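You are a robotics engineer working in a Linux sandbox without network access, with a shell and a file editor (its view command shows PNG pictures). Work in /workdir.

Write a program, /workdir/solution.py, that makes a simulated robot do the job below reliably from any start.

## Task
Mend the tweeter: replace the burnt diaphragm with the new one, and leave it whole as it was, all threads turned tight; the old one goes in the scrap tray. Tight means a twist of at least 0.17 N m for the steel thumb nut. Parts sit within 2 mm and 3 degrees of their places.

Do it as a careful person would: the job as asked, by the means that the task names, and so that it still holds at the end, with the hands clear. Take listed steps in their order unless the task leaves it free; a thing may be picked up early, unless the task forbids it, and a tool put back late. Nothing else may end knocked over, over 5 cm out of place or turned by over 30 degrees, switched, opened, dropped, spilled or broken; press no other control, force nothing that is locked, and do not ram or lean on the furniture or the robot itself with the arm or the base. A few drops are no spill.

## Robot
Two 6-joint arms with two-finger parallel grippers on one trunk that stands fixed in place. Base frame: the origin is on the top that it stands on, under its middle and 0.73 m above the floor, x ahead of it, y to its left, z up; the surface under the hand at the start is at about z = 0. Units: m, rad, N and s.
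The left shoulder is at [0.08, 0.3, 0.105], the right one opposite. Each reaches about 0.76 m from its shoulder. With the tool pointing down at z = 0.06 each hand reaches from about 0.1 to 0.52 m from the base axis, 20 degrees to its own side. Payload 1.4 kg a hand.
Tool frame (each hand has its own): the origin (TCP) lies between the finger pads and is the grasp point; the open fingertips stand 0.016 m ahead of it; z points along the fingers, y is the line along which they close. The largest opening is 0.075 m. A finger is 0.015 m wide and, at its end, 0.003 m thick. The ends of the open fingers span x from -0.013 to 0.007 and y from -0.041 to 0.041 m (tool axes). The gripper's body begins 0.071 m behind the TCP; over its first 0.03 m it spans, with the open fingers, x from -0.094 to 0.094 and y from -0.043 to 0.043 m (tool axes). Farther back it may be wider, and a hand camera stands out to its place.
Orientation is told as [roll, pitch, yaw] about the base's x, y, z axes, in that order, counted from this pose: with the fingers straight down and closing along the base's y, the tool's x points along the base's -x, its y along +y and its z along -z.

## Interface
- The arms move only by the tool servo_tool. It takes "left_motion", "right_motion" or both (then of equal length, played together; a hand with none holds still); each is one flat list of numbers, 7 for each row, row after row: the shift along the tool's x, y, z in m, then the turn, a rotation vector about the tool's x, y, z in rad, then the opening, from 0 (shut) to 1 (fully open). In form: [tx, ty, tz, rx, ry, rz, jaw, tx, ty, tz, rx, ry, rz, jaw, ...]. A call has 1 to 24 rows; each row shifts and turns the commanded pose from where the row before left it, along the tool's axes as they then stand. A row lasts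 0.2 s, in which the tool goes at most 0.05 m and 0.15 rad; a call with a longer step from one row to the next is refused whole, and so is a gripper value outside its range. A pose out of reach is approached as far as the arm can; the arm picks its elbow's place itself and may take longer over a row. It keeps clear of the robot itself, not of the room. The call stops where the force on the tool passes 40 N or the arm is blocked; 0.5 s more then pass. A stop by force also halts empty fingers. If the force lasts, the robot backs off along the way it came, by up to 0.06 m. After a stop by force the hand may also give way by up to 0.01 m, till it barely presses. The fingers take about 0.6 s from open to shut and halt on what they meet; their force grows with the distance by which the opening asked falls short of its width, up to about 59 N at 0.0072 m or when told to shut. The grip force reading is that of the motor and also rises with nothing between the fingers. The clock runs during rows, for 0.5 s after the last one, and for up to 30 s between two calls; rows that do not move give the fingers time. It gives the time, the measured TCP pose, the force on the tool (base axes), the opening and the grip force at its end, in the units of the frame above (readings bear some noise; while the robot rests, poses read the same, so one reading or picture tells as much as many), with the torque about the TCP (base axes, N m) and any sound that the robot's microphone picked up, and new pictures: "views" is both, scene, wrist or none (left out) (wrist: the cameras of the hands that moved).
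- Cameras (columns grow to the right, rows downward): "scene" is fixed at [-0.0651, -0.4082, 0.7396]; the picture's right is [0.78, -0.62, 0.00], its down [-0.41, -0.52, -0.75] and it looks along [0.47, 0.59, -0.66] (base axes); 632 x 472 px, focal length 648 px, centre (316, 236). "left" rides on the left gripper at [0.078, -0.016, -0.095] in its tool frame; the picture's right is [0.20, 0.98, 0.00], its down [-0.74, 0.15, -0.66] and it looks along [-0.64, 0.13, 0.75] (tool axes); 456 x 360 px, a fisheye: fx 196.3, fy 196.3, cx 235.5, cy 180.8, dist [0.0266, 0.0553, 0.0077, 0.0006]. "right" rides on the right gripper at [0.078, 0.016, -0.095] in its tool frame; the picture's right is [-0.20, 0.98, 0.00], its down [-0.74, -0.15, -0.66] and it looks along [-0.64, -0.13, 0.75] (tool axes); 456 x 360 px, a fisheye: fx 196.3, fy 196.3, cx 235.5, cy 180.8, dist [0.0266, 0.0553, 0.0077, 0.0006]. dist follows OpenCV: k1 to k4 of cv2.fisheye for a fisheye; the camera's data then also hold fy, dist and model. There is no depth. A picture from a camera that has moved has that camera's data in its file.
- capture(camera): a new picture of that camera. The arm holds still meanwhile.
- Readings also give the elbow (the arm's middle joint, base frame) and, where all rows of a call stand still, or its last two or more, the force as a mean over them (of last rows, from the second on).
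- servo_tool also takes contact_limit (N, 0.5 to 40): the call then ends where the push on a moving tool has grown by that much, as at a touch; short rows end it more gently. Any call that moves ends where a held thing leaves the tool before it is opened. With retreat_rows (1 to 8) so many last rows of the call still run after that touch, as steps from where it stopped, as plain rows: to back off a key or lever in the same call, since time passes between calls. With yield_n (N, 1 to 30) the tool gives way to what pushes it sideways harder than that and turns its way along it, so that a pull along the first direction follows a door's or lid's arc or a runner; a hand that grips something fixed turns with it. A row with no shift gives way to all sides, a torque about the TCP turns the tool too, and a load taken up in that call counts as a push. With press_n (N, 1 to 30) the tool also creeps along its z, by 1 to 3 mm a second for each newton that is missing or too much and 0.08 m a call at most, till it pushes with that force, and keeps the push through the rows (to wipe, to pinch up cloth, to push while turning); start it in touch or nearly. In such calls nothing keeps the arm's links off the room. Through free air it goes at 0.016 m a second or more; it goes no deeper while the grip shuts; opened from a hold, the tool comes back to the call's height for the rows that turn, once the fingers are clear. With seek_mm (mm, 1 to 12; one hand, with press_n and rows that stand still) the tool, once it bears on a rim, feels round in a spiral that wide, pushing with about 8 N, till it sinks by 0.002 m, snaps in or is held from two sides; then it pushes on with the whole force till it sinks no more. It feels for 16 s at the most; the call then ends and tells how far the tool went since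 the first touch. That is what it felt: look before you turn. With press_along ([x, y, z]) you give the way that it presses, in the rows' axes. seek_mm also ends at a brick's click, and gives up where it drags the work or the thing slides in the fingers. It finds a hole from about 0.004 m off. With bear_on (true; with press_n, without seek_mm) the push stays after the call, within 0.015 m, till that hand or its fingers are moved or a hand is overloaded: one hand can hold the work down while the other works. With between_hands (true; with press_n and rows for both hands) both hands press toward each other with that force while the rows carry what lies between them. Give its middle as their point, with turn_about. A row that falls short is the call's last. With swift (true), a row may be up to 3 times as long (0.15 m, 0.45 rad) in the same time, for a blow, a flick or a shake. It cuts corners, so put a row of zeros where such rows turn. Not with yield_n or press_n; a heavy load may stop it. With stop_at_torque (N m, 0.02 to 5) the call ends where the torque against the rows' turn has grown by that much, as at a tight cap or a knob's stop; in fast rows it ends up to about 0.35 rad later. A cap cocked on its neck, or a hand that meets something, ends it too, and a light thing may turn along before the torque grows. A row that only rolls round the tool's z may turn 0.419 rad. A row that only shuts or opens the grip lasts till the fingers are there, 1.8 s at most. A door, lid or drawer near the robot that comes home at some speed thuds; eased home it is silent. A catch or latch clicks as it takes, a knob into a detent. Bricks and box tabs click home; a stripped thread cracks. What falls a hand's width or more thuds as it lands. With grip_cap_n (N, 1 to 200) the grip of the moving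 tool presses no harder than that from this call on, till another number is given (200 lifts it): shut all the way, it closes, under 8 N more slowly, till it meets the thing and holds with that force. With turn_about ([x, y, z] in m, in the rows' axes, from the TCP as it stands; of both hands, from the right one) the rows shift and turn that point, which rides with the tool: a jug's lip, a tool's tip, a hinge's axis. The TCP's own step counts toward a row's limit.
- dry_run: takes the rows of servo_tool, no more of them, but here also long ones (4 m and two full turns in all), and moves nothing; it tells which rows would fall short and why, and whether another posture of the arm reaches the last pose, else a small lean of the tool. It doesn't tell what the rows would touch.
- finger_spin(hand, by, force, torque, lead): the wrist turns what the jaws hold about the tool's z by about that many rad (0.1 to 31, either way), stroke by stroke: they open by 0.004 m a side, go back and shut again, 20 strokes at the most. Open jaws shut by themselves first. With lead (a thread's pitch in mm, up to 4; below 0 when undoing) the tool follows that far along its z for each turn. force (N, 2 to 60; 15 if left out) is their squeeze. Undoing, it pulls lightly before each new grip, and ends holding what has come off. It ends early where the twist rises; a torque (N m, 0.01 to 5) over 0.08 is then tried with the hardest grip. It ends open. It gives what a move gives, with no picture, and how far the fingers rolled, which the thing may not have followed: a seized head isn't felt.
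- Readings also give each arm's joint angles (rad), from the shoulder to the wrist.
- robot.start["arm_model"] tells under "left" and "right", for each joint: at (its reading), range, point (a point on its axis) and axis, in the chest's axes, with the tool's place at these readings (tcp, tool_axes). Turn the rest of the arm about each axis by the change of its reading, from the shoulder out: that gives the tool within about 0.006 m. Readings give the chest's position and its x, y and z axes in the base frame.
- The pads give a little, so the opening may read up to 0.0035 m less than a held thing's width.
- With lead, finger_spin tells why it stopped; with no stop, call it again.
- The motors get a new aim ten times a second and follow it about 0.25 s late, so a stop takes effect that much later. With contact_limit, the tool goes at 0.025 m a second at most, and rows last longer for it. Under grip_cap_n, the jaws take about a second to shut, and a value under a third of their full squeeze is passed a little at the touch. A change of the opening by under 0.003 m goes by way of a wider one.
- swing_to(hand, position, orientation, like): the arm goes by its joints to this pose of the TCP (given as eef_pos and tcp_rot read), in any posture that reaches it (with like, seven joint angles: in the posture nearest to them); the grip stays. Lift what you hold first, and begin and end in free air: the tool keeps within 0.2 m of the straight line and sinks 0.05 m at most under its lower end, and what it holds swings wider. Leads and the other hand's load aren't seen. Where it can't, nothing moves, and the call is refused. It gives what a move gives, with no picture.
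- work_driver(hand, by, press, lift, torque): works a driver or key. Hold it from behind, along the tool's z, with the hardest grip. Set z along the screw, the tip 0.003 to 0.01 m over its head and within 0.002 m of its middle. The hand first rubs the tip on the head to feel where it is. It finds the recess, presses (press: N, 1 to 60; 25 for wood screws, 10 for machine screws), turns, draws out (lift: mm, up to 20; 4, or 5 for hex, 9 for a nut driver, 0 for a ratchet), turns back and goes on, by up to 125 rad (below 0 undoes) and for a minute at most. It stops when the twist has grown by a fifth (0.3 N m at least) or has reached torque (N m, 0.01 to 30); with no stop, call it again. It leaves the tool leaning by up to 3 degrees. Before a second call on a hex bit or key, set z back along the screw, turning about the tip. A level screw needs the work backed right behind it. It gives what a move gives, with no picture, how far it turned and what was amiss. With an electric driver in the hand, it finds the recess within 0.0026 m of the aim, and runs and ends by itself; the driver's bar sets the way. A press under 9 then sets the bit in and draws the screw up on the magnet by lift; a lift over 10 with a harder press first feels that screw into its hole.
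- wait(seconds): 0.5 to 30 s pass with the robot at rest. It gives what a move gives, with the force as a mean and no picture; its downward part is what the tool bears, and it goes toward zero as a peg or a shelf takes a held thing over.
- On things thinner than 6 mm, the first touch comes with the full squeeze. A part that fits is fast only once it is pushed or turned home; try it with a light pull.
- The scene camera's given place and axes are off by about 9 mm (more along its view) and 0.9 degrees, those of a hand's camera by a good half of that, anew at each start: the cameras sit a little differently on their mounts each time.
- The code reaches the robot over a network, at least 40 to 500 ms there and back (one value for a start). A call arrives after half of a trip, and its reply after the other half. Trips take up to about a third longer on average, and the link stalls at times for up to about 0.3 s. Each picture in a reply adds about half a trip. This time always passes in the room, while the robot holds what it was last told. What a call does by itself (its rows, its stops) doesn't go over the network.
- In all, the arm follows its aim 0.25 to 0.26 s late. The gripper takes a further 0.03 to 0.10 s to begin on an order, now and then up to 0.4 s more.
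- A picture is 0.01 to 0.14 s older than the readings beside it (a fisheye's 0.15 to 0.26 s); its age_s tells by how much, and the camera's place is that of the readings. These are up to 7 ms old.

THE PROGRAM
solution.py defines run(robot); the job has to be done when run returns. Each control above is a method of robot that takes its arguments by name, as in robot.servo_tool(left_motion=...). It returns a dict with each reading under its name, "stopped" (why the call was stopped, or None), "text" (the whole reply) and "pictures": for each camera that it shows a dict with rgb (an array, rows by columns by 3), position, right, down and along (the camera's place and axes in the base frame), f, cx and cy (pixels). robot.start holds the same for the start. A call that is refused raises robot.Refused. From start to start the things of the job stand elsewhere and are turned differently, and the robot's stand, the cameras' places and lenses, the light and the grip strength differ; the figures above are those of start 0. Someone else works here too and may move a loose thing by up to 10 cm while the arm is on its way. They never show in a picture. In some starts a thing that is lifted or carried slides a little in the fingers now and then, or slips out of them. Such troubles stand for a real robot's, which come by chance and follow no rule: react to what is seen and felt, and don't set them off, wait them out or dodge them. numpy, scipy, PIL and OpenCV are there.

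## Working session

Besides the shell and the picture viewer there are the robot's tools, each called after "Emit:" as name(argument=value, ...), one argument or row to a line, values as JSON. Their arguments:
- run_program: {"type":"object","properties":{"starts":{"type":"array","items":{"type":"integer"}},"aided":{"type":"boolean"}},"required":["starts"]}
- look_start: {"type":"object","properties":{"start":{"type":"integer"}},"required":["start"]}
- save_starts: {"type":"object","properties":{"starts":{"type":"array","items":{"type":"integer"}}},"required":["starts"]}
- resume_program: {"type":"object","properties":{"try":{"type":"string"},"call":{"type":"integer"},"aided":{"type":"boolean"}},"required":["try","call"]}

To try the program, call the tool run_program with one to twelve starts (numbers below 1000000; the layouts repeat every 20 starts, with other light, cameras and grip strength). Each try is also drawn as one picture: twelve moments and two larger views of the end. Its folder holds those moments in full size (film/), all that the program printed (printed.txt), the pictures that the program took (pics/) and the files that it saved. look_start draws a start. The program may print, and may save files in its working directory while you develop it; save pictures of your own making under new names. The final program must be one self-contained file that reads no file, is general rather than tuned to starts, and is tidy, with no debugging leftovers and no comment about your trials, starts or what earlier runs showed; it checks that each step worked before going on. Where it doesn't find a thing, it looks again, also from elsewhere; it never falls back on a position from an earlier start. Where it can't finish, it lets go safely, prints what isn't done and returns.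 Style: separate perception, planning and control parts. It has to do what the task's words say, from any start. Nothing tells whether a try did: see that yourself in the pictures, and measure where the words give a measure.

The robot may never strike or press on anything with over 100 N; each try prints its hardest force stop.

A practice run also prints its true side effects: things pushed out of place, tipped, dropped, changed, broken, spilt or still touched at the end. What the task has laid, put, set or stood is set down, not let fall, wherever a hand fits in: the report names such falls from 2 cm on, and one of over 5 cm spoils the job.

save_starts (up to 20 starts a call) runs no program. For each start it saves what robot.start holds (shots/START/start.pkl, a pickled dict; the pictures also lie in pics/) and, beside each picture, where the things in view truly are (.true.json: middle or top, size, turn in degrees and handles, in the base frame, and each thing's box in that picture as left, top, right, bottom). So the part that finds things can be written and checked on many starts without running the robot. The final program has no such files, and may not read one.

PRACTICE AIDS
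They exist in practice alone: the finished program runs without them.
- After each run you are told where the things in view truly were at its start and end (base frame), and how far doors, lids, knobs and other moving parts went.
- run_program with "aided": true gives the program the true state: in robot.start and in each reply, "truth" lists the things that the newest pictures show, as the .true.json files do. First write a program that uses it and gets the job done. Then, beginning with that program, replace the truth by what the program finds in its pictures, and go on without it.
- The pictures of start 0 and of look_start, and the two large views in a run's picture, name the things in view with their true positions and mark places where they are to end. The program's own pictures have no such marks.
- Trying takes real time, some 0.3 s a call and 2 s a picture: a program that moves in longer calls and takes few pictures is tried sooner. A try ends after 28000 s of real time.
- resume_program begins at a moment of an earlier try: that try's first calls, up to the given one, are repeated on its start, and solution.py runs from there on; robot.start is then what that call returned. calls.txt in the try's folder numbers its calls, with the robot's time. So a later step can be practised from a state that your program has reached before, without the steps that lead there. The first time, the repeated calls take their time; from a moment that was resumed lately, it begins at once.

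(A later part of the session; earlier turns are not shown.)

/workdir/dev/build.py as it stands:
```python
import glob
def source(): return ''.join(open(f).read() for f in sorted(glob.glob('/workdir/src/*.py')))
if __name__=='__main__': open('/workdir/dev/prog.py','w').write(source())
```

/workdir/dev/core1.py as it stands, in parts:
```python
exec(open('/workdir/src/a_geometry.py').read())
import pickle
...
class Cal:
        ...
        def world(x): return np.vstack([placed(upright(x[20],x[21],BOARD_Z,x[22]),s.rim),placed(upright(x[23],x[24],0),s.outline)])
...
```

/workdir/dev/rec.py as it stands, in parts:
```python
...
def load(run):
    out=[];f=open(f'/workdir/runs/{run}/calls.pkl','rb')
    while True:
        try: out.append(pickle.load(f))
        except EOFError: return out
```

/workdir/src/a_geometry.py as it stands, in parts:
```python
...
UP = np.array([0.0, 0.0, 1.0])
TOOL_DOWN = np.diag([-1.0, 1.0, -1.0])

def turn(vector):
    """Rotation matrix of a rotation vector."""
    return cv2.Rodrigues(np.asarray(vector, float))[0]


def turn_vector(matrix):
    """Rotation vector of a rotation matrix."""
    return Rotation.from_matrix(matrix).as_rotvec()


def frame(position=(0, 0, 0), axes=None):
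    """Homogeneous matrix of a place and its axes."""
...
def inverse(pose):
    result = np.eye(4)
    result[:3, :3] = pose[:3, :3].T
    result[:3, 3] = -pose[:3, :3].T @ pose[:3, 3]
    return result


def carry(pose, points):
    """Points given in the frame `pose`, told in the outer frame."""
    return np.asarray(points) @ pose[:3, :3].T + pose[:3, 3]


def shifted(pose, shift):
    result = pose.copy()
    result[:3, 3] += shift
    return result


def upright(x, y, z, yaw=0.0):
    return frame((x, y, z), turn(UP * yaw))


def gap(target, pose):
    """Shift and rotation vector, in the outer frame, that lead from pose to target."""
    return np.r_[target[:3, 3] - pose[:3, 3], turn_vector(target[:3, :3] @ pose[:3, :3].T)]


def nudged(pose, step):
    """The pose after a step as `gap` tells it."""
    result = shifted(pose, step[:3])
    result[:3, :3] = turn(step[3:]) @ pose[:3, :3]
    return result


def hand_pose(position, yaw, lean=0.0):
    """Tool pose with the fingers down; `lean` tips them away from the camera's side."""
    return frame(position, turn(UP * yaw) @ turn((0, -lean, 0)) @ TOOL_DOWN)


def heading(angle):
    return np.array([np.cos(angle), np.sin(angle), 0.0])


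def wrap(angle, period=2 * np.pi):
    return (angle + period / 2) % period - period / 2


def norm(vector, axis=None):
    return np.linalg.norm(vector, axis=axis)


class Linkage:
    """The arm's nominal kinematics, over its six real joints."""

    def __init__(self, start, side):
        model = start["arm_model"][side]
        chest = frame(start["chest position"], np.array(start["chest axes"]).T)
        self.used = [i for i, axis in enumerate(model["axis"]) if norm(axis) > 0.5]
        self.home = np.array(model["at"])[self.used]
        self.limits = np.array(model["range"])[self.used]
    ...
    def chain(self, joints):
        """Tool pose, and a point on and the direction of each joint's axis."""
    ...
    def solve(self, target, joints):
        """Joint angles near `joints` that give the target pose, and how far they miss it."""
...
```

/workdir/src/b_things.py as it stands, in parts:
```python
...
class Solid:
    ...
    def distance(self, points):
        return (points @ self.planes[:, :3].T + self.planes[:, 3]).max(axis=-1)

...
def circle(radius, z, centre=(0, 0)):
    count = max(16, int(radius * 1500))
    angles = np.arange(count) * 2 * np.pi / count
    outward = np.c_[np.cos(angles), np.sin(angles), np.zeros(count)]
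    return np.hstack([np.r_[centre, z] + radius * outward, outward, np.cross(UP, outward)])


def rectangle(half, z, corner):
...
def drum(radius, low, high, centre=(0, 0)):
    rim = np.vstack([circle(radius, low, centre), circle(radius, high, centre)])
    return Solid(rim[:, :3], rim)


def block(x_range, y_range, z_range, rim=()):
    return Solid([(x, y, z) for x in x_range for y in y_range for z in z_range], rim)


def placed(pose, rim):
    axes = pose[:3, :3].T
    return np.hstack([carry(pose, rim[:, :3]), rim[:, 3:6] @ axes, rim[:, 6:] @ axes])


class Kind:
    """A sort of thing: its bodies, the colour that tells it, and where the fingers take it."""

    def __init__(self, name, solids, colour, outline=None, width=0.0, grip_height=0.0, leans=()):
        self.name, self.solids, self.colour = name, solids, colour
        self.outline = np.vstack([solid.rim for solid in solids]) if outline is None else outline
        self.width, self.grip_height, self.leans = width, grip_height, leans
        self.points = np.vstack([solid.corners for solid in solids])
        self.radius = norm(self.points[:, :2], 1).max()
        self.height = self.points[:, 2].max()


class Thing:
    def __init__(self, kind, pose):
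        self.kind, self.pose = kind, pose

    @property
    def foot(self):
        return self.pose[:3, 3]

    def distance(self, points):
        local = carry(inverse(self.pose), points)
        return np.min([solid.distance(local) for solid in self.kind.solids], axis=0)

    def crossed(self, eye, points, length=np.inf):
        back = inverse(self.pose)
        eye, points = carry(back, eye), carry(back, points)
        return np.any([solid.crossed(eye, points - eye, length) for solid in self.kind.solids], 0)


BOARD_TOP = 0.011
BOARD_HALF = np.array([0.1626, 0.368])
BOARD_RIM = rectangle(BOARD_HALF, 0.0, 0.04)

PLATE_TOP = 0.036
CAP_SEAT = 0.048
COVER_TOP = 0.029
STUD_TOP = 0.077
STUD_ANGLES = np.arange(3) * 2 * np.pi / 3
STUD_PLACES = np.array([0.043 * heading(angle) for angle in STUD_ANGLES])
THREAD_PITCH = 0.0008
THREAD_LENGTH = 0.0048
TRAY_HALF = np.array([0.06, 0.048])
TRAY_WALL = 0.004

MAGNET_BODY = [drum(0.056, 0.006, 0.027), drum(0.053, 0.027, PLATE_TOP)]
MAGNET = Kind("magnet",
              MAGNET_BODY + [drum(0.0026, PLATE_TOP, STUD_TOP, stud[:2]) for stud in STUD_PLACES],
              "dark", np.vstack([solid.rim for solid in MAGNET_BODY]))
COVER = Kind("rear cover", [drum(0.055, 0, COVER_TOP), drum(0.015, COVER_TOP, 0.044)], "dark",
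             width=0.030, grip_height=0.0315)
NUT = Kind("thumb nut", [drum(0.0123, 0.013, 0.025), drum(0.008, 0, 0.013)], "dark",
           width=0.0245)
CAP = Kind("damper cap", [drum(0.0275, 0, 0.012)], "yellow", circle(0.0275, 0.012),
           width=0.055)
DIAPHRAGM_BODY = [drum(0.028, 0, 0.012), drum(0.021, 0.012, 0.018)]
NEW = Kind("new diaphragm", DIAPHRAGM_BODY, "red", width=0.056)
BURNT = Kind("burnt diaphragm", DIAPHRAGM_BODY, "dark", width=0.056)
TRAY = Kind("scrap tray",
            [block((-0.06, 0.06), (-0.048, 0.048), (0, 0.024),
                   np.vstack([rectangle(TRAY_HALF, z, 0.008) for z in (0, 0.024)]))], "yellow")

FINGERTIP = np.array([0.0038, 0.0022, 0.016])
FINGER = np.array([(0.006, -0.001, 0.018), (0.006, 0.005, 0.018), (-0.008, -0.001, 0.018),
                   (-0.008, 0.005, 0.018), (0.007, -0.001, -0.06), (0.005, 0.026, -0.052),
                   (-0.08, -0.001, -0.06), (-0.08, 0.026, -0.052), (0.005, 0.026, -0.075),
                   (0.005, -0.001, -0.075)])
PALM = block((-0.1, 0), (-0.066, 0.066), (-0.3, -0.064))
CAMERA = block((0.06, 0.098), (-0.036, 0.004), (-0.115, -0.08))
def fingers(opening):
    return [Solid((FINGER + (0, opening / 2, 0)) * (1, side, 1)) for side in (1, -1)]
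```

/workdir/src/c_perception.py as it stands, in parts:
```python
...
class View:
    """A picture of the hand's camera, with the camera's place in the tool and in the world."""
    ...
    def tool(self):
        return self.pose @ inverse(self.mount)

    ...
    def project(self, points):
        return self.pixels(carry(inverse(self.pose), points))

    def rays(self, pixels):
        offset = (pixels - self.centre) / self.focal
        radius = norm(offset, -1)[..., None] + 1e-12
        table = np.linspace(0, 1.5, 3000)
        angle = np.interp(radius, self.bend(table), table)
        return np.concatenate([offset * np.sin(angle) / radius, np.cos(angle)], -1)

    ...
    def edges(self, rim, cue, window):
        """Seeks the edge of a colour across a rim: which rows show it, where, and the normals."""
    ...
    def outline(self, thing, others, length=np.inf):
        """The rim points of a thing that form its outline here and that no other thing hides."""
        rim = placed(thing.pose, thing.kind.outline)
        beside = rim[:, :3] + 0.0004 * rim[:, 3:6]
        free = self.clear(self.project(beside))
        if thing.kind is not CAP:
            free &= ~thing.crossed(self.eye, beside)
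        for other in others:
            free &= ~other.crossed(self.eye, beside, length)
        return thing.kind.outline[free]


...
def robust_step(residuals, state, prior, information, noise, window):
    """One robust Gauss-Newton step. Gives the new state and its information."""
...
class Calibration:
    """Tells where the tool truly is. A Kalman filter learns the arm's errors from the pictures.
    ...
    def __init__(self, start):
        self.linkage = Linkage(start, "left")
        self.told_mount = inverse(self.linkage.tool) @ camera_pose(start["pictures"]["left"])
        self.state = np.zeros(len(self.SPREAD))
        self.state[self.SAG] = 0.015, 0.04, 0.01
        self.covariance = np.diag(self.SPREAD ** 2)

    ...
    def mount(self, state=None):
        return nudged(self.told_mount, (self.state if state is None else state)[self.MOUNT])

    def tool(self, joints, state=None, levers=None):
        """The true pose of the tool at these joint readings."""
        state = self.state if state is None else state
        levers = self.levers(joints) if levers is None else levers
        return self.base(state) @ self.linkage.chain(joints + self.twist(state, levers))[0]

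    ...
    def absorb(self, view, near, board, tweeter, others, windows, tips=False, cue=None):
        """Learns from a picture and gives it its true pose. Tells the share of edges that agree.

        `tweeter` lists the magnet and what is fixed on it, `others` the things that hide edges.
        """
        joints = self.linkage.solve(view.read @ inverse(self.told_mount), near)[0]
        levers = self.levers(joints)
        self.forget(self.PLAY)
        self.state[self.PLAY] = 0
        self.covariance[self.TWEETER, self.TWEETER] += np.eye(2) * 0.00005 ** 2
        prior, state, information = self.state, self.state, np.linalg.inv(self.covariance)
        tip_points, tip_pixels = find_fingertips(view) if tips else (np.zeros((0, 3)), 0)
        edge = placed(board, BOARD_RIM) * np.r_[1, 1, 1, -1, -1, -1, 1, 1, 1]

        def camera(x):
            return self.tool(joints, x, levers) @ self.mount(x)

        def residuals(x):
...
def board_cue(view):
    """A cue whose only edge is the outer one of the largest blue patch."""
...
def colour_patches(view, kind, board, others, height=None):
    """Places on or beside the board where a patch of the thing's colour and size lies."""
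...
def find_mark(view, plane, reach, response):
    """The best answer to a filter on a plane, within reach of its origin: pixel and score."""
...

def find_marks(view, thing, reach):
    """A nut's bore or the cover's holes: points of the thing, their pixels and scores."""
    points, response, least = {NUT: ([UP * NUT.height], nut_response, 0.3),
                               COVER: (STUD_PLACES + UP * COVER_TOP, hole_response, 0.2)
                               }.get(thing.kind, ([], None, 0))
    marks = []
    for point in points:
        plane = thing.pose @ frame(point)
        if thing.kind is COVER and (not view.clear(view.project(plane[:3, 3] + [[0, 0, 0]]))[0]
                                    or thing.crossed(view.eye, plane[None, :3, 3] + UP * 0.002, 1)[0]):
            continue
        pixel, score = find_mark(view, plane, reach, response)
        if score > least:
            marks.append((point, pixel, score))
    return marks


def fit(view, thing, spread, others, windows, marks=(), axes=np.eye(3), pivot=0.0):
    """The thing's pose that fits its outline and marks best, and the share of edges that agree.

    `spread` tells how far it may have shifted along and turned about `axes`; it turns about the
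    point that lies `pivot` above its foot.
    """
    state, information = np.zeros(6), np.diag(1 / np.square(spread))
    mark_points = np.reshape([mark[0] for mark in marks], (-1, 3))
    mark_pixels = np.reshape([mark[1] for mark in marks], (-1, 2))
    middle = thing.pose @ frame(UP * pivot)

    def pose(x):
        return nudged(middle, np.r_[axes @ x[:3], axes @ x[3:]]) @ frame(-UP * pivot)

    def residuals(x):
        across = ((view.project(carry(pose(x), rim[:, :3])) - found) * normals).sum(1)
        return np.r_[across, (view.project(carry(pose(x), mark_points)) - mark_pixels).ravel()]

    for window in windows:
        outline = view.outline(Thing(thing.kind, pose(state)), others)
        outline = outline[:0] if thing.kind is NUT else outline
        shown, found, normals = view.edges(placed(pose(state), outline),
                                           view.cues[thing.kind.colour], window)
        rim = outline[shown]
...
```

View /workdir/v/m.png

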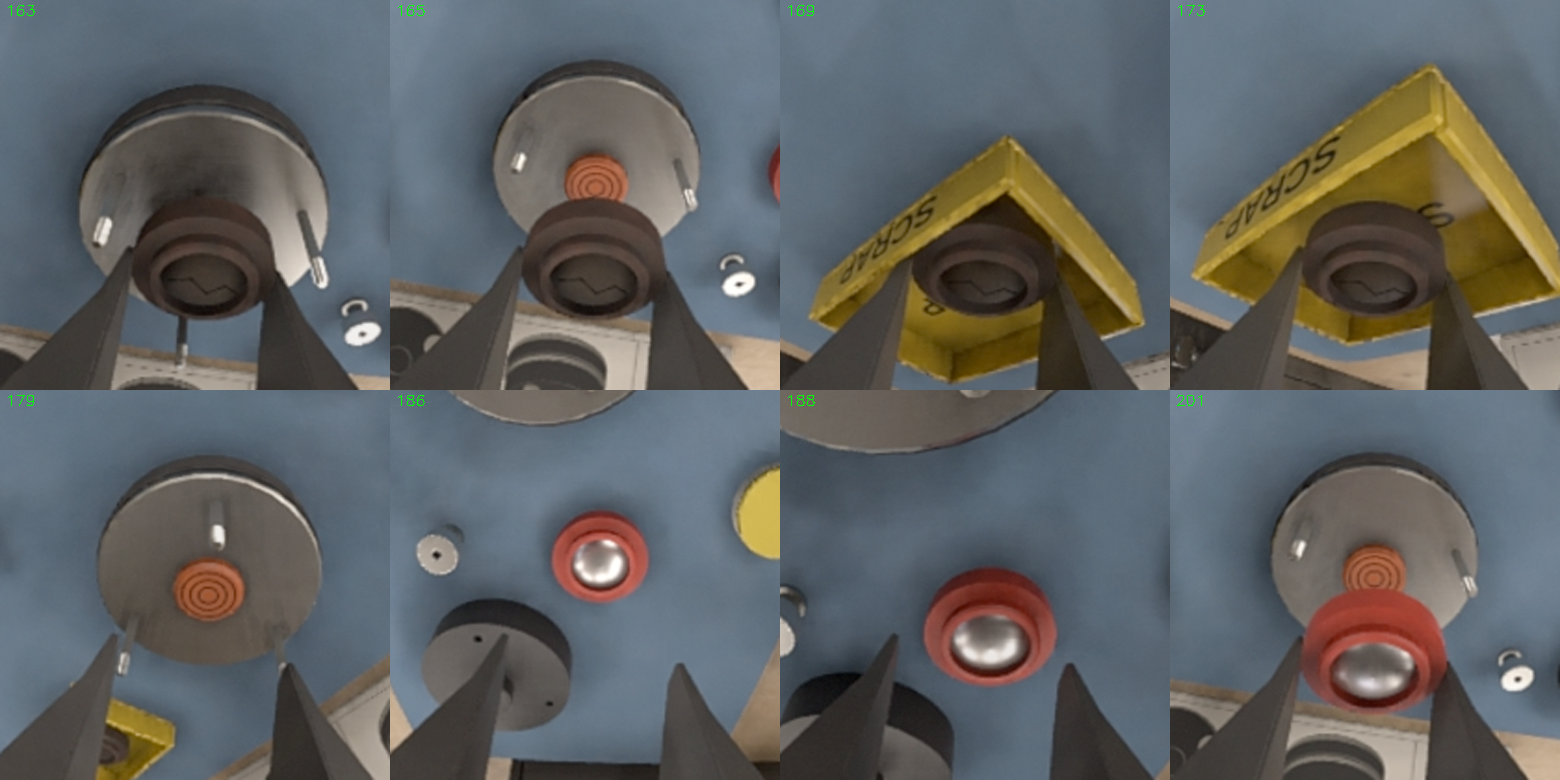

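```bash
cd /workdir; cp -r src src_v0; python3 - <<'E'
import re
p='src/a_geometry.py';s=open(p).read()
s=s.replace('''def heading(angle):''','''def hand_yaw(pose):
    return np.arctan2(-pose[0, 1], pose[1, 1])


def yaw_of(pose):
    return np.arctan2(pose[1, 0], pose[0, 0])


def between(start, end, pace, turn_pace):
    """Even steps from one pose to another, the latter included."""
    step = gap(end, start)
    count = int(np.ceil(max(norm(step[:3]) / pace, norm(step[3:]) / turn_pace, 1)))
    return [nudged(start, step * i / count) for i in range(1, count + 1)]


def heading(angle):''')
s=s.replace('''class Linkage:''','''def apart(place, other):
    """Distance as seen from above."""
    return norm(np.asarray(place)[..., :2] - np.asarray(other)[..., :2], -1)


class Linkage:''')
open(p,'w').write(s)

p='src/b_things.py';s=open(p).read()
a=s.index('class Kind:');b=s.index('BOARD_TOP =')
s=s[:a]+'''class Kind:
    """A sort of thing: its bodies, those that show its colour, and how the fingers take it.

    `grip` holds the fingertips' height over its foot, and how far beyond the TCP its axis crosses
    the middle of the pads. `leans` lists the hand's leans that suit it, the best first.
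    """

    def __init__(self, name, solids, colour, coloured=None, width=0.0, grip=None, leans=()):
        self.name, self.solids, self.colour, self.coloured = name, solids, colour, coloured or solids
        self.width, self.grip, self.leans = width, grip, leans
        self.outline = np.vstack([solid.rim for solid in self.coloured])
        self.points = np.vstack([solid.rim[:, :3] for solid in solids])
        self.radius = norm(self.points[:, :2], 1).max()
        self.height = self.points[:, 2].max()


class Thing:
    """A thing in the world. It may ride on a carrier: the magnet or the arm."""

    def __init__(self, kind, pose, carrier=None):
        self.kind = kind
        self.put(pose, carrier)

    def put(self, pose, carrier=None):
        self.carrier = carrier
        self.local = pose if carrier is None else inverse(carrier.pose) @ pose

    @property
    def pose(self):
        return self.local if self.carrier is None else self.carrier.pose @ self.local

    @property
    def foot(self):
        return self.pose[:3, 3]

    @property
    def points(self):
        return carry(self.pose, self.kind.points)

    def crossed(self, eye, points, length=np.inf, solids=None):
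        back = inverse(self.pose)
        eye, points = carry(back, eye), carry(back, points)
        return np.any([solid.crossed(eye, points - eye, length)
                       for solid in solids or self.kind.solids], 0)


'''+s[b:]
a=s.index('MAGNET_BODY =');b=s.index('FINGERTIP =')
s=s[:a]+'''MAGNET_BODY = [drum(0.056, 0.006, 0.027), drum(0.053, 0.027, PLATE_TOP)]
STUDS = [drum(0.0026, PLATE_TOP, STUD_TOP, place[:2]) for place in STUD_PLACES]
MAGNET = Kind("magnet", MAGNET_BODY + STUDS, "dark", MAGNET_BODY)
COVER = Kind("rear cover", [drum(0.055, 0, COVER_TOP), drum(0.015, COVER_TOP, 0.044)], "dark",
             width=0.030, grip=(0.031, 0.009), leans=(0.25, 0.32))
NUT = Kind("thumb nut", [drum(0.0123, 0.013, 0.0248), drum(0.008, 0, 0.013)], "dark",
           width=0.0245, grip=(0.0045, 0.0), leans=(0.22, 0.3))
CAP = Kind("damper cap", [drum(0.0275, 0, 0.0115)], "yellow", [drum(0.0277, 0.0092, 0.0107)],
           width=0.055, grip=(0.0028, 0.011), leans=(0.12, 0.2))
DIAPHRAGM_BODY = [drum(0.028, 0.0003, 0.012), drum(0.021, 0.012, 0.018)]
NEW = Kind("new diaphragm", DIAPHRAGM_BODY, "red",
           width=0.056, grip=(0.003, 0.011), leans=(0.1, 0.17))
BURNT = Kind("burnt diaphragm", DIAPHRAGM_BODY, "dark",
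             width=0.056, grip=(0.003, 0.011), leans=(0.15, 0.22))
TRAY = Kind("scrap tray",
            [block((-0.06, 0.06), (-0.048, 0.048), (0, 0.024),
                   np.vstack([rectangle(TRAY_HALF, z, 0.008) for z in (0, 0.024)]))], "yellow")

'''+s[b:]
s=s.replace("TRAY_WALL = 0.004\n","TRAY_WALL = 0.004\nPOLE_HEIGHT = 0.005\n")
open(p,'w').write(s)

p='src/c_perception.py';s=open(p).read()
s=s.replace('''        if thing.kind is not CAP:
            free &= ~thing.crossed(self.eye, beside)
''','''        free &= ~thing.crossed(self.eye, beside, solids=thing.kind.coloured)
''')
a=s.index('def find_marks(')
s=s[:a]+'''def find_marks(view, thing, reach):
    """A nut's bore or the cover's holes on the camera's side: points of the thing and pixels."""
    points, response, least = [], None, 0.0
    if thing.kind is NUT:
        points, response, least = [UP * NUT.height], nut_response, 0.42
    elif thing.kind is COVER and not (thing.carrier and thing.foot[2] < BOARD_TOP + 0.05):
        toward = carry(inverse(thing.pose), view.eye)[:2]
        points = [place + UP * COVER_TOP for place in STUD_PLACES
                  if place[:2] @ toward > -0.3 * norm(place) * norm(toward)]
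        response, least = hole_response, 0.35
    marks = []
    for point in points:
        pixel, score = find_mark(view, thing.pose @ frame(point), reach, response)
        if score > least:
            marks.append((point, pixel))
    return marks


def fit(view, thing, spread, others, windows, marks=(), axes=np.eye(3), pivot=0.0):
    """The thing's pose that fits its outline and marks best, and whether the picture bears it out.

    `spread` tells how far it may have shifted along and turned about `axes`; it turns about the
    point that lies `pivot` above its foot.
    """
    state, information = np.zeros(6), np.diag(1 / np.square(spread))
    mark_points = np.reshape([point for point, _ in marks], (-1, 3))
    mark_pixels = np.reshape([pixel for _, pixel in marks], (-1, 2))
    middle = thing.pose @ frame(UP * pivot)

    def pose(x):
        return nudged(middle, np.r_[axes @ x[:3], axes @ x[3:]]) @ frame(-UP * pivot)

    def residuals(x):
        across = ((view.project(carry(pose(x), rim[:, :3])) - found) * normals).sum(1)
        return np.r_[across, (view.project(carry(pose(x), mark_points)) - mark_pixels).ravel()]

    for window in windows:
        outline = view.outline(Thing(thing.kind, pose(state)), others)
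        outline = outline[:0] if thing.kind is NUT else outline
        shown, found, normals = view.edges(placed(pose(state), outline),
                                           view.cues[thing.kind.colour], window)
        rim = outline[shown]
        noise = np.r_[np.full(len(rim), 0.6), np.full(2 * len(marks), 0.3)]
        state = robust_step(residuals, state, np.zeros(6), information, noise, window)[0]
    error = np.abs(residuals(state))
    agree, matched = (error[:len(rim)] < 1).sum(), (error[len(rim):].reshape(-1, 2) < 1).all(1).sum()
    view.fit_support = agree, len(outline), matched, len(marks)
    if thing.kind is NUT:
        return pose(state), matched > 0
    return pose(state), agree + 6 * matched >= max(12, 0.5 * len(outline))


class Scene:
    """What is known of the board and the things on it, kept up to date from the pictures."""

    def __init__(self, calibration):
        self.calibration = calibration
        self.board = self.magnet = None
        self.things = []
        self.stud_turns = []

    def add(self, kind, pose, carrier=None):
        self.things.append(Thing(kind, pose, carrier))
        return self.things[-1]

    def seat(self, kind, stud=0):
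        """The place of a part in the tweeter."""
        if kind is NUT:
            return self.magnet.pose @ frame(STUD_PLACES[stud] + UP * (PLATE_TOP + COVER_TOP))
        return self.magnet.pose @ frame(UP * (CAP_SEAT if kind is CAP else PLATE_TOP))

    def besides(self, thing):
        return [other for other in [self.magnet] + self.things if other is not thing]

    def observe(self, view, joints, windows=(8, 4, 2.5, 2), tips=False):
        """Gives a picture its true pose, from the edges of the board and the tweeter."""
        fixed = [self.magnet] + [thing for thing in self.things
                                 if thing.kind is COVER and thing.carrier is self.magnet]
        loose = [thing for thing in self.things if thing not in fixed]
        shift = self.calibration.absorb(view, joints, self.board, fixed, loose, windows, tips)
        self.magnet.put(shifted(self.magnet.pose, np.r_[shift, 0]))

    def find_board(self, view, joints):
        """Ties the world to the board. Tells whether the picture shows it."""
        calibration, cue = self.calibration, board_cue(view)
        view.pose = told = calibration.tool(joints) @ calibration.mount()
        board = find_board(view, cue) if cue else None
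        if board is None:
            return False
        calibration.absorb(view, joints, board, [], [], (50, 30, 16, 8), cue=cue)
        board = told @ inverse(view.pose) @ board
        board = upright(*board[:2, 3], BOARD_TOP, yaw_of(board))
        calibration.reset()
        calibration.absorb(view, joints, board, [], [], (50, 30, 16, 8), cue=cue)
        calibration.absorb(view, joints, board, [], [], (4, 2.5, 2))
        if not borne_out(view.board_support):
            calibration.reset()
            return False
        self.board = board
        return True

    def find_tweeter(self, view, joints):
        """Looks for the closed tweeter. Tells whether the picture shows it."""
        for place in colour_patches(view, MAGNET, self.board, [], 0.04):
            pose = upright(*place[:2], BOARD_TOP, yaw_of(self.board))
            body, cover = Thing(MAGNET, pose), Thing(COVER, shifted(pose, UP * PLATE_TOP))
            before = self.calibration.state, self.calibration.covariance.copy()
            shift = self.calibration.absorb(view, joints, self.board, [body, cover], [],
                                            (22, 14, 8, 4, 2.5, 2))
            if borne_out(view.tweeter_support):
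                self.magnet = Thing(MAGNET, shifted(pose, np.r_[shift, 0]))
                return True
            self.calibration.state, self.calibration.covariance = before
        return False

    def find_studs(self, view):
        """Refines the tweeter's turn from the bores of the nuts that sit on it."""
        top = PLATE_TOP + COVER_TOP + NUT.height
        if not self.stud_turns:
            pixels = [find_mark(view, self.magnet.pose @ frame(UP * top), 0.055, nut_response)]
        else:
            pixels = [find_mark(view, self.magnet.pose @ frame(place + UP * top), 0.008,
                                nut_response) for place in STUD_PLACES]
        for pixel in [pixel for pixel, score in pixels if score > 0.5]:
            ray = view.pose[:3, :3] @ view.rays(pixel)
            place = view.eye + ray * (BOARD_TOP + top - view.eye[2]) / ray[2] - self.magnet.foot
            if abs(norm(place[:2]) - norm(STUD_PLACES[0])) < 0.003:
                known = yaw_of(self.magnet.pose)
                turned = wrap(np.arctan2(place[1], place[0]) - known, STUD_ANGLES[1])
                self.stud_turns.append(known + turned)
        if self.stud_turns:
            self.magnet.put(upright(*self.magnet.foot, np.median(self.stud_turns)))

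    def hiders(self, thing):
        """The things that would spoil this one's outline."""
        return [other for other in self.besides(thing) if thing.kind.colour == "dark"
                or other.points[:, 2].max() > thing.points[:, 2].max() + 0.001
                and other.kind is not MAGNET]

    def locate(self, view, thing, reach=0.008):
        """The pose of an upright thing within reach of where it is thought to rest, or None."""
        spread = np.r_[2 * reach, 2 * reach, 0.0002, 0.002, 0.002, 0.3]
        windows = [window for window in (30, 16) if window < 1600 * reach] + [10, 5, 2.5, 2]
        others = self.hiders(thing)
        if thing.kind is COVER:
            pose = fit(view, thing, spread, others, windows)[0]
            thing, windows = Thing(COVER, pose, thing.carrier), windows[-3:]
        pose, seen = fit(view, thing, spread, others, windows, find_marks(view, thing, reach))
        return pose if seen else None

    def search(self, view, kind, ignoring=None):
        """The pose of a thing of this kind that stands on the board and is not yet known."""
        known = self.besides(ignoring)
        for place in colour_patches(view, kind, self.board, known):
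            for yaw in np.arange(4) * np.pi / 4 if kind is TRAY else (0.0,):
                guess = Thing(kind, upright(*place[:2], BOARD_TOP, yaw))
                pose = self.locate(view, guess, 0.015)
                if pose is not None and all(apart(pose[:3, 3], other.foot) > 0.02 for other in known):
                    return pose
        return None

    def in_hand(self, view, thing, tool):
        """The pose of a held thing, which may have slid or swung between the pads, or None."""
        spread = np.r_[0.003, 0.0005, 0.003, 0.01, 0.1, 0.02]
        axes = turn(UP * hand_yaw(tool))
        pose, seen = fit(view, thing, spread, self.hiders(thing), (10, 5, 2.5, 2),
                         find_marks(view, thing, 0.006), axes, thing.kind.grip[0] + 0.005)
        return pose if seen else None


def borne_out(support):
    agree, sought = support
    return agree >= max(20, 0.5 * sought)
'''
s=s.replace('''        self.state = np.zeros(len(self.SPREAD))
        self.state[self.SAG]''','''        self.reset()

    def reset(self):
        self.state = np.zeros(len(self.SPREAD))
        self.state[self.SAG]''')
s=s.replace('''        self.state[self.PLAY] = 0
''','''        self.state = np.r_[self.state[:self.PLAY.start], np.zeros(6)]
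''')
open(p,'w').write(s)
E
cat > src/d_planning.py <<'E'


# ---------------------------------------------------------------------------------------------
# Planning
# ---------------------------------------------------------------------------------------------

def grip_pose(kind, pose, yaw, lean):
    """The tool's pose for holding a thing that has the given pose; `yaw` counts in the world."""
    tips, depth = kind.grip
    hand = hand_pose((0, 0, 0), yaw - yaw_of(pose), lean) @ frame((0.002, 0, -depth))
    return pose @ shifted(hand, UP * (tips - carry(hand, FINGERTIP * (1, 0, 1))[2]))


def loose_opening(kind):
    """The opening with which the fingers come and go."""
    return min(kind.width + 0.012, MAX_OPENING)


class Planner:
    """Chooses grips, resting places, lookouts and ways."""

    def __init__(self, scene):
        self.scene, self.calibration = scene, scene.calibration
        self.linkage = scene.calibration.linkage

    def room(self, hand):
        """How far the joints are from their limits at this pose."""
        start = self.linkage.home.copy()
        start[0] = self.linkage.bearing(hand[:3, 3])
        start[5] = start[0] - wrap(hand_yaw(hand) - start[0]) - start[0]
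        return self.calibration.joints(hand, start)[1]

    def obstacles(self, ignoring):
        """Points on the things, on the arm's own stand, and on a fence behind the board."""
        stand = [circle(0.065, z, self.linkage.points[0][:2])[:, :3] for z in (0.05, 0.1, 0.15)]
        fence = [(BOARD_HALF[0] + 0.02 + 0.6 * z, y, z) for z in np.arange(0, 0.25, 0.03)
                 for y in np.arange(-BOARD_HALF[1], BOARD_HALF[1], 0.03)]
        things = [thing.points for thing in self.scene.besides(ignoring)]
        return np.vstack(stand + things + [carry(self.scene.board, fence)])

    def best(self, hands, costs, opening, ignoring):
        """Of several tool poses, the one with the most room for hand and joints at the least cost."""
        points, solids = self.obstacles(ignoring), fingers(opening) + [PALM, CAMERA]
        scores = []
        for hand, cost in zip(hands, costs):
            higher = points[points[:, 2] > carry(hand, FINGERTIP * (1, 0, 1))[2] - 0.001]
            clearance = min(solid.distance(carry(inverse(hand), higher)).min() for solid in solids)
            swing = abs(wrap(hand_yaw(hand) - self.linkage.bearing(hand[:3, 3])))
            scores.append(100 * min(clearance, 0.012) - 0.1 * swing - cost)
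        best, best_score = None, -np.inf
        for index in np.argsort(scores)[::-1]:
            if scores[index] < best_score:
                break
            room = min(self.room(hands[index]), self.room(shifted(hands[index], UP * 0.03)))
            score = scores[index] + 2 * min(room - 0.15, 0)
            if room > 0 and score > best_score:
                best, best_score = hands[index], score
        if best is None:
            raise Trouble("its place is out of reach")
        return best

    def yaws(self, pose):
        """Headings of the hand, in steps that include those of the studs."""
        first, step = yaw_of(self.scene.magnet.pose), np.pi / 12
        first += step * np.round((self.linkage.bearing(pose[:3, 3]) - first) / step)
        return first + step * np.arange(-7, 8)

    def grip(self, thing):
        """The tool's pose for taking a thing. The cover is taken so that two holes show."""
        kind, hands, costs = thing.kind, [], []
        for rank, lean in enumerate(kind.leans):
            for yaw in self.yaws(thing.pose):
                askew = abs(wrap(yaw - yaw_of(thing.pose), STUD_ANGLES[1])) if kind is COVER else 0
                hands.append(grip_pose(kind, thing.pose, yaw, lean))
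                costs.append(0.2 * rank + askew)
        return self.best(hands, costs, loose_opening(kind), thing)

    def landing(self, thing, place, alike=False):
        """The pose in which a held thing comes to a place; if `alike`, turned by thirds only."""
        in_hand = hand_yaw(thing.carrier.pose) - yaw_of(thing.pose)
        yaws = yaw_of(place) + STUD_ANGLES if alike else self.yaws(place) - in_hand
        hands = [upright(*place[:3, 3], yaw) @ inverse(thing.local) for yaw in yaws]
        return self.best(hands, np.zeros(len(hands)), loose_opening(thing.kind), thing) @ thing.local

    def parking(self, thing):
        """A free place on the board, near the tweeter, where the hand can get at a thing."""
        scene, kind = self.scene, thing.kind
        x, y = (np.arange(-half, half, 0.01) for half in BOARD_HALF - kind.radius - 0.02)
        places = carry(scene.board, [(a, b, 0) for a in x for b in y])
        stretch = apart(places, self.linkage.points[0])
        places = places[(stretch > 0.2) & (stretch < 0.42)]
        room = np.min([apart(places, other.foot) - other.kind.radius - kind.radius
                       - (0.015 if other.kind in (NEW, MAGNET) else 0)
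                       for other in scene.besides(thing)], axis=0)
        cost = apart(places, scene.magnet.foot) + 10 * np.maximum(0.035 - room, 0)
        return upright(*places[cost.argmin()])

    def into_tray(self, thing, tray):
        """The tool's pose for laying a thing in the tray, leaning as little as the reach allows."""
        floor, hands, costs = shifted(tray.pose, UP * (TRAY_WALL + 0.0015)), [], []
        for lean in np.arange(0.15, 0.9, 0.1):
            for yaw in self.yaws(floor)[3:-3]:
                hands.append(grip_pose(thing.kind, floor, yaw, lean))
                costs.append(lean)
        return self.best(hands, costs, thing.kind.width + 0.012, thing)

    def route(self, start, goal, load):
        """Tool poses that lead up, across over everything, and down to the goal."""
        hanging = FINGER[:4]
        if load:
            hanging = np.vstack([hanging, carry(load.local, load.kind.points)])
        others = [(thing.foot, thing.kind.radius + 0.09, thing.points[:, 2].max())
                  for thing in self.scene.besides(load)] if self.scene.magnet else []
        poses, lifts = [start] + between(start, goal, 0.03, 0.14), []
        for pose in poses:
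            level = max([BOARD_TOP + COVER.height] + [top for foot, reach, top in others
                                                      if apart(foot, pose[:3, 3]) < reach])
            lifts.append(max(level + 0.012 - carry(pose, hanging)[:, 2].min(), 0))
        lifts = ndimage.maximum_filter1d(lifts, 3)
        return [shifted(pose, UP * lift) for pose, lift in zip(poses, lifts)] + [goal]

    def stroke_range(self, nut):
        """The headings between which the hand can turn a nut."""
        ends = []
        for way in (-1, 1):
            yaw = self.linkage.bearing(nut.foot)
            while self.room(shifted(grip_pose(NUT, nut.pose, yaw + way * 0.05, NUT.leans[0]),
                                    UP * 0.012)) > 0.04:
                yaw += way * 0.05
            ends.append(yaw)
        return ends

    def overviews(self):
        """Tool poses from which the camera sees the bench in front of the robot."""
        return [hand_pose((0.24, 0.2, 0.19), -0.4, 0.3), hand_pose((0.27, 0.08, 0.19), -0.7, 0.3),
                hand_pose((0.28, 0.26, 0.18), 0.2, 0.25), hand_pose((0.33, -0.02, 0.17), -0.9, 0.45)]

    def survey(self):
        """Tool poses round the tweeter, varied enough to teach the calibration."""
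        stations = (((-0.02, 0.12, 0.135), 0.0), ((-0.02, 0.1, 0.13), 0.9), ((-0.04, 0.2, 0.12), 0.3),
                    ((-0.02, 0.04, 0.125), 0.7), ((-0.02, 0.03, 0.125), -0.7),
                    ((-0.02, 0.05, 0.125), -2.0), ((-0.06, 0.15, 0.085), -1.2))
        return [hand_pose(self.scene.magnet.foot + offset, yaw, 0.1) for offset, yaw in stations]

    def lookouts(self, place):
        """Tool poses for seeking a thing: first round the place where it was, then farther off."""
        bearing = self.linkage.bearing(place)
        near = [hand_pose(np.r_[place[:2], 0.14] - 0.02 * heading(bearing + turned),
                          bearing + turned, 0.25) for turned in (0, 1.3, -1.3)]
        return [hand for hand in near if self.room(hand) > 0] + self.overviews()
E
python3 - <<'E'
p='/workdir/src/b_things.py';s=open(p).read()
s=s.replace("FINGERTIP =","MAX_OPENING = 0.075\nFINGERTIP =");open(p,'w').write(s)
p='/workdir/src/a_geometry.py';s=open(p).read()
s=s.replace('''def turn(vector):''','''class Trouble(Exception):
    """A step did not work out."""


def turn(vector):''');open(p,'w').write(s)
E
cat > src/e_control.py <<'E'


# ---------------------------------------------------------------------------------------------
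# Control
# ---------------------------------------------------------------------------------------------

class Arm:
    """Moves the left arm. All poses are true ones; the calibration turns them into readings."""

    def __init__(self, robot, calibration):
        self.robot, self.calibration, self.linkage = robot, calibration, calibration.linkage
        self.load = None
        self.note(robot.start)
        self.command, self.asked = self.read, MAX_OPENING

    def note(self, reply):
        axes = Rotation.from_euler("xyz", reply["left_tcp_rot"]).as_matrix() @ TOOL_DOWN
        self.read = frame(reply["left_eef_pos"], axes)
        told = np.array(reply["left_joint angles"])[self.linkage.used]
        self.joints = self.linkage.solve(self.read, told)[0]
        self.opening, self.grip_force = reply["left_opening"], reply["left_grip_force"]
        self.torque = reply["left_ft_torque"][2]
        self.refresh()

    def refresh(self):
        self.pose = self.calibration.tool(self.joints)

    @property
    def aim(self):
        """Where the tool would be if it followed its command exactly."""
        return self.calibration.tool(self.linkage.solve(self.command, self.joints)[0])

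    def holds(self, kind):
        return self.grip_force > 5 and abs(self.opening - kind.width) < 0.005

    def play(self, steps, **options):
        """Plays steps of a pose, or None to stand still, and an opening. Tells why it stopped."""
        limit = 0.44 if options.get("swift") else 0.149
        joints, command, rows = self.joints, self.command, []
        for pose, opening in steps:
            goal = command
            if pose is not None:
                joints = self.calibration.joints(pose, joints)[0]
                goal = self.linkage.chain(joints)[0]
            for following in between(command, goal, 0.049, limit):
                step, command = inverse(command) @ following, following
                rows.append(np.r_[step[:3, 3], turn_vector(step[:3, :3]), opening / MAX_OPENING])
        self.command, self.asked = command, steps[-1][1]
        for first in range(0, len(rows), 24):
            reply = self.robot.servo_tool(left_motion=np.ravel(rows[first:first + 24]).tolist(),
                                          **options)
            self.note(reply)
            if reply["stopped"] or "out of reach" in reply["text"]:
                self.command = self.read
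                return reply["stopped"] or "out of reach"
        return None

    def move(self, *poses, pace=0.03, opening=None):
        """Takes the command through poses; a new opening is taken up after the first of them."""
        steps, start, asked = [], self.aim, self.asked
        for pose in poses:
            steps += [(step, asked) for step in between(start, pose, pace, 0.14)]
            start, asked = pose, opening or asked
        stopped = self.play(steps + [(None, asked)])
        if self.load and not self.holds(self.load.kind):
            raise Trouble("it slipped from the fingers")
        if stopped:
            raise Trouble("the arm was stopped on its way")

    def approach(self, target, pace=0.01, gain=1.0):
        """Moves the command by what the tool lacks to the target, which makes up for its sag."""
        self.move(nudged(self.aim, gain * gap(target, self.pose)), pace=pace)

    def settle(self, target, tolerance=0.0005):
        """Brings the tool itself, not only its command, to the target."""
        for gain in (1.0, 0.8, 0.8, 0.6):
            error = gap(target, self.pose)
            if norm(error[:2]) < tolerance and abs(error[2]) < 0.001 and norm(error[3:]) < 0.01:
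                break
            self.approach(target, gain=gain)

    def set_fingers(self, opening):
        self.play([(None, opening)] * 2)

    def picture(self):
        picture = self.robot.capture(camera="left")["pictures"]["left"]
        return View(picture, self.opening, self.calibration.mount())

    def stow_other_arm(self):
        """Draws the idle right hand back and aside."""
        self.robot.servo_tool(right_motion=[0.03, -0.012, -0.008, 0, 0, 0, 1] * 4)
E
cat > src/f_job.py <<'E'


# ---------------------------------------------------------------------------------------------
# The job
# ---------------------------------------------------------------------------------------------

LIGHT_SQUEEZE = 0.0035
FIRM_SQUEEZE = 0.007
TIGHT_STOP = 0.38
TRIES = 6


class Job:
    def __init__(self, robot):
        calibration = Calibration(robot.start)
        self.arm, self.scene = Arm(robot, calibration), Scene(calibration)
        self.planner = Planner(self.scene)
        self.tray = None

    # Looking

    def look(self, **options):
        view = self.arm.picture()
        self.scene.observe(view, self.arm.joints, **options)
        self.arm.refresh()
        return view

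    def travel(self, goal, opening=None):
        arm = self.arm
        sag = UP * max(arm.aim[2, 3] - arm.pose[2, 3], 0)
        route = self.planner.route(arm.pose, goal, arm.load)
        arm.move(*[shifted(pose, sag) for pose in route], opening=opening)

    def survey(self):
        """Finds the board and the tweeter, and learns the arm's errors. Gives the old parts."""
        arm, scene = self.arm, self.scene
        arm.stow_other_arm()
        for lookout in self.planner.overviews():
            arm.move(shifted(arm.aim, UP * max(0.15 - arm.aim[2, 3], 0)), lookout)
            view = arm.picture()
            if ((scene.board is not None or scene.find_board(view, arm.joints))
                    and scene.find_tweeter(view, arm.joints)):
                break
        else:
            raise Trouble("the tweeter is not in sight")
        arm.refresh()
        stack = [scene.add(kind, scene.seat(kind), scene.magnet) for kind in (COVER, CAP, BURNT)]
        nuts = [scene.add(NUT, scene.seat(NUT, stud), scene.magnet) for stud in range(3)]
        for station in self.planner.survey():
            self.travel(station)
            view = self.look(windows=(14, 8, 4, 2.5, 2), tips=True)
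            if apart(view.eye, scene.magnet.foot) < 0.14:
                scene.find_studs(view)
        if len(scene.stud_turns) < 3:
            raise Trouble("the thumb nuts are not in sight")
        return stack, nuts

    def seek(self, kind, near, ignoring=None):
        """Looks for a thing on the board, from here and then from one lookout after another."""
        for lookout in [None] + self.planner.lookouts(near):
            if lookout is not None:
                self.travel(lookout)
            pose = self.scene.search(self.look(), kind, ignoring)
            if pose is not None:
                return pose
        raise Trouble(f"the {kind.name} is not in sight")

    def spot(self, thing, reach=0.008):
        """Corrects the place of a resting thing from a new picture. Tells whether it is there."""
        view = self.look()
        if thing.carrier is self.scene.magnet:
            return True
        pose = self.scene.locate(view, thing, reach)
        if pose is not None:
            thing.put(pose)
        return pose is not None

    def sits(self, thing, seat):
        """Whether a new picture shows the thing in its seat."""
        thing.put(seat, self.scene.magnet)
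        pose = self.scene.locate(self.look(), thing)
        return pose is not None and apart(pose[:3, 3], thing.foot) < 0.0018

    # Taking and setting down

    def reach_for(self, thing, hand=None):
        """Brings the open fingers round a thing, watching that it stays where it is."""
        arm, kind = self.arm, thing.kind
        grip = inverse(thing.pose) @ (self.planner.grip(thing) if hand is None else hand)
        above = kind.height - kind.grip[0] + 0.006
        self.travel(shifted(thing.pose @ grip, UP * (above + 0.015)), loose_opening(kind))
        for height, reach in ((above, 0.015), (0, 0.008)):
            if not self.spot(thing, reach):
                raise Missing("it is not where it was")
            if height == 0:
                arm.settle(shifted(thing.pose @ grip, UP * above), 0.0008)
            arm.approach(shifted(thing.pose @ grip, UP * height))
        if not self.spot(thing):
            raise Missing("it is not where it was")
        arm.settle(thing.pose @ grip, 0.001)

    def take(self, thing):
        """Grips a thing, learns how it lies in the hand, and lifts it clear."""
        arm, kind = self.arm, thing.kind
        if arm.load is thing:
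            return
        self.reach_for(thing)
        arm.set_fingers(kind.width - (FIRM_SQUEEZE if kind is COVER else LIGHT_SQUEEZE))
        if not arm.holds(kind):
            raise Missing("the fingers did not meet it")
        self.spot(thing, 0.005)
        on_studs = kind is COVER and thing.carrier is self.scene.magnet
        thing.put(thing.pose, arm)
        arm.load, start = thing, arm.pose
        for height in (0.006, 0.014, 0.028) if on_studs else (0.014,):
            arm.approach(shifted(start, UP * height), pace=0.006)

    def check_grip(self, thing):
        """Looks how the held thing lies in the fingers now."""
        pose = self.scene.in_hand(self.look(), thing, self.arm.pose)
        if pose is not None:
            thing.put(pose, self.arm)

    def let_go(self, carrier=None):
        """Opens the fingers and rises from the thing."""
        arm, thing = self.arm, self.arm.load
        arm.load = None
        thing.put(upright(*thing.foot, yaw_of(thing.pose)), carrier)
        arm.set_fingers(loose_opening(thing.kind))
        arm.approach(shifted(arm.pose, UP * (thing.kind.height - thing.kind.grip[0] + 0.012)))

    def press(self, hand, depth, pace=0.005):
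        """Lowers the command till it lies `depth` below the given pose of the tool."""
        aim = nudged(self.arm.aim, gap(hand, self.arm.pose))
        aim[2, 3] = hand[2, 3] - depth
        self.arm.move(aim, pace=pace)

    def set_down(self, thing):
        """Stands the held thing on a free place of the board."""
        arm = self.arm
        place = self.planner.landing(thing, self.planner.parking(thing))
        self.travel(shifted(place, UP * 0.015) @ inverse(thing.local))
        self.check_grip(thing)
        self.press(place @ inverse(thing.local), 0.002)
        self.let_go()
        thing.put(upright(*thing.foot[:2], BOARD_TOP, yaw_of(thing.pose)))
        if not self.spot(thing):
            raise Missing("it does not stand where it was set down")

    def insert(self, thing, seat, lead):
        """Brings the held thing down into a seat that guides it over the last `lead` of the way."""
        arm, magnet = self.arm, self.scene.magnet
        seat = inverse(magnet.pose) @ seat

        def hand(height):
            return shifted(magnet.pose @ seat, UP * height) @ inverse(thing.local)

        def lacking():
            return thing.foot[2] - (magnet.pose @ seat)[2, 3]

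        clear = BOARD_TOP + STUD_TOP + 0.008 - (magnet.pose @ seat)[2, 3]
        self.travel(hand(clear + 0.004))
        for height in (clear, lead + 0.003):
            self.check_grip(thing)
            arm.approach(hand(height))
            arm.settle(hand(height), 0.001)
        self.check_grip(thing)
        arm.settle(hand(lead + 0.003), 0.0004)
        self.press(hand(0), 0.003, pace=0.004)
        middle = arm.aim
        for radius in (0.0015, 0.0025, 0.0035, 0.0045):
            if lacking() < 0.0015:
                return
            arm.move(*[shifted(middle, radius * heading(angle))
                       for angle in np.arange(9) * np.pi / 4], middle)
        if lacking() > 0.0015:
            raise Trouble("it does not go into its seat")

    # Turning the nuts

    def stroke(self, nut, start, end, squeeze, press=0.0, **options):
        """Takes a new grip at one heading and turns the nut to another. Tells why it stopped."""
        arm, loose, shut = self.arm, loose_opening(NUT), NUT.width - squeeze

        def arc(first, last, pace, rise, opening):
            shares = np.linspace(0, 1, int(np.ceil(abs(last - first) / pace)) + 1)[1:]
            return [(shifted(grip_pose(NUT, nut.pose, first + (last - first) * share, NUT.leans[0]),
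                             UP * rise(share)), opening) for share in shares]

        bearing = self.planner.linkage.bearing(nut.foot)
        yaw = bearing + wrap(hand_yaw(arm.aim) - bearing)
        steps = [(None, loose)] if arm.asked < loose else []
        if arm.asked < NUT.width:
            steps.insert(0, (grip_pose(NUT, nut.pose, yaw, NUT.leans[0]), arm.asked))
        steps += arc(yaw, start, 0.42, lambda share: 0, loose) + [(None, loose), (None, shut)]
        travel = THREAD_PITCH * (end - start) / (2 * np.pi)
        if options:
            arm.play(steps, swift=True)
            stopped = arm.play(arc(start, end, 0.1, lambda share: travel * share - press, shut),
                               **options)
        else:
            stopped = arm.play(steps + arc(start, end, 0.42, lambda share: travel * share - press,
                                           shut), swift=True)
        if not arm.holds(NUT):
            raise Missing("the fingers did not meet it")
        lowest = self.scene.seat(NUT)[2, 3]
        height = np.clip(nut.foot[2] + travel, lowest, lowest + THREAD_LENGTH)
        nut.put(upright(*nut.foot[:2], height), self.scene.magnet)
        return stopped

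    def comes_off(self, nut):
        """Pulls lightly on the gripped nut. Tells whether it follows."""
        arm, start = self.arm, self.arm.aim
        grip = inverse(arm.pose) @ nut.pose
        for pull, least in ((0.009, 0.003), (0.014, 0.009)):
            arm.move(shifted(start, UP * pull), pace=0.005)
            if arm.pose[2, 3] - start[2, 3] < least:
                return False
        nut.put(arm.pose @ grip, arm)
        arm.load = nut
        return True

    def unscrew(self, nut):
        bearing = self.planner.linkage.bearing(nut.foot)
        self.reach_for(nut, grip_pose(NUT, nut.pose, bearing, NUT.leans[0]))
        low, high = self.planner.stroke_range(nut)
        top = self.scene.seat(NUT)[2, 3] + THREAD_LENGTH
        for _ in range(24):
            self.stroke(nut, low, high, LIGHT_SQUEEZE)
            if nut.foot[2] > top - 0.3 * THREAD_PITCH and self.comes_off(nut):
                return
        raise Trouble("it does not come off its stud")

    def tighten(self, nut):
        """Runs a nut down its stud, and turns it on till two firm strokes in a row are stopped."""
        low, high = self.planner.stroke_range(nut)
        middle, seated = (low + high) / 2, self.scene.seat(NUT)[2, 3]
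        while nut.foot[2] > seated + 0.3 * THREAD_PITCH:
            self.stroke(nut, high, low, LIGHT_SQUEEZE, press=0.003)
        stops = 0
        for _ in range(20):
            stopped = self.stroke(nut, middle + 1.15, middle - 1.15, FIRM_SQUEEZE, press=0.002,
                                  stop_at_torque=TIGHT_STOP)
            resisted = "torque" in stopped if stopped else self.arm.torque > 0.3
            stops = stops + 1 if resisted else 0
            if stops == 2:
                return
        raise Trouble("it does not get tight")

    # The steps of the repair. Each goes on from wherever its thing is.

    def take_out(self, thing):
        if thing.kind is NUT and thing.carrier is self.scene.magnet:
            self.unscrew(thing)
        elif thing.carrier is self.scene.magnet:
            self.take(thing)
        if self.arm.load is thing:
            self.set_down(thing)

    def scrap(self, thing):
        arm, tray = self.arm, self.tray
        self.take(thing)
        self.travel(shifted(self.planner.into_tray(thing, tray), UP * 0.04))
        if not self.spot(tray, 0.015):
            tray.put(self.seek(TRAY, tray.foot, tray))
            raise Trouble("the tray is not where it was")
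        hand = self.planner.into_tray(thing, tray)
        arm.approach(shifted(hand, UP * 0.035))
        self.press(hand, 0.001, pace=0.007)
        self.let_go()
        thing.put(upright(*thing.foot[:2], BOARD_TOP + TRAY_WALL))
        self.look()

    def put_in(self, thing):
        kind, scene = thing.kind, self.scene
        self.take(thing)
        seat = self.planner.landing(thing, scene.seat(kind), alike=kind is COVER)
        self.insert(thing, seat, {NEW: POLE_HEIGHT, CAP: 0.006, COVER: 0.016}[kind])
        self.let_go(scene.magnet)
        if not self.sits(thing, upright(*scene.seat(kind)[:3, 3], yaw_of(seat))):
            raise Missing("it does not sit in its place")

    def screw_on(self, nut, stud):
        arm, scene = self.arm, self.scene
        if nut.carrier is not scene.magnet:
            self.take(nut)
            start = shifted(scene.seat(NUT, stud), UP * THREAD_LENGTH)
            self.insert(nut, self.planner.landing(nut, start), 0.0075)
            arm.load = None
            nut.put(shifted(scene.seat(NUT, stud), UP * THREAD_LENGTH), scene.magnet)
        self.tighten(nut)
        arm.load = nut
        self.let_go(scene.magnet)
        if not self.sits(nut, scene.seat(NUT, stud)):
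            raise Trouble("it is not down on the cover")

    def attempt(self, step, thing, *arguments):
        """Does a step, and does it again where it did not work out."""
        step(thing, *arguments)

    def run(self):
        scene = self.scene
        (cover, cap, burnt), nuts = self.survey()
        new = scene.add(NEW, self.seek(NEW, scene.magnet.foot))
        self.tray = scene.add(TRAY, self.seek(TRAY, scene.magnet.foot))
        for thing in nuts + [cover, cap]:
            self.attempt(self.take_out, thing)
        self.attempt(self.scrap, burnt)
        for thing in (new, cap, cover):
            self.attempt(self.put_in, thing)
        for stud, nut in enumerate(nuts):
            self.attempt(self.screw_on, nut, stud)
        self.travel(self.planner.overviews()[0], MAX_OPENING)


class Missing(Trouble):
    """A thing is not where it was thought to be."""


def run(robot):
    Job(robot).run()
E
python3 dev/build.py; python3 -c "
import sys;sys.path.insert(0,'dev');import prog"
```

```text
(no output)
```

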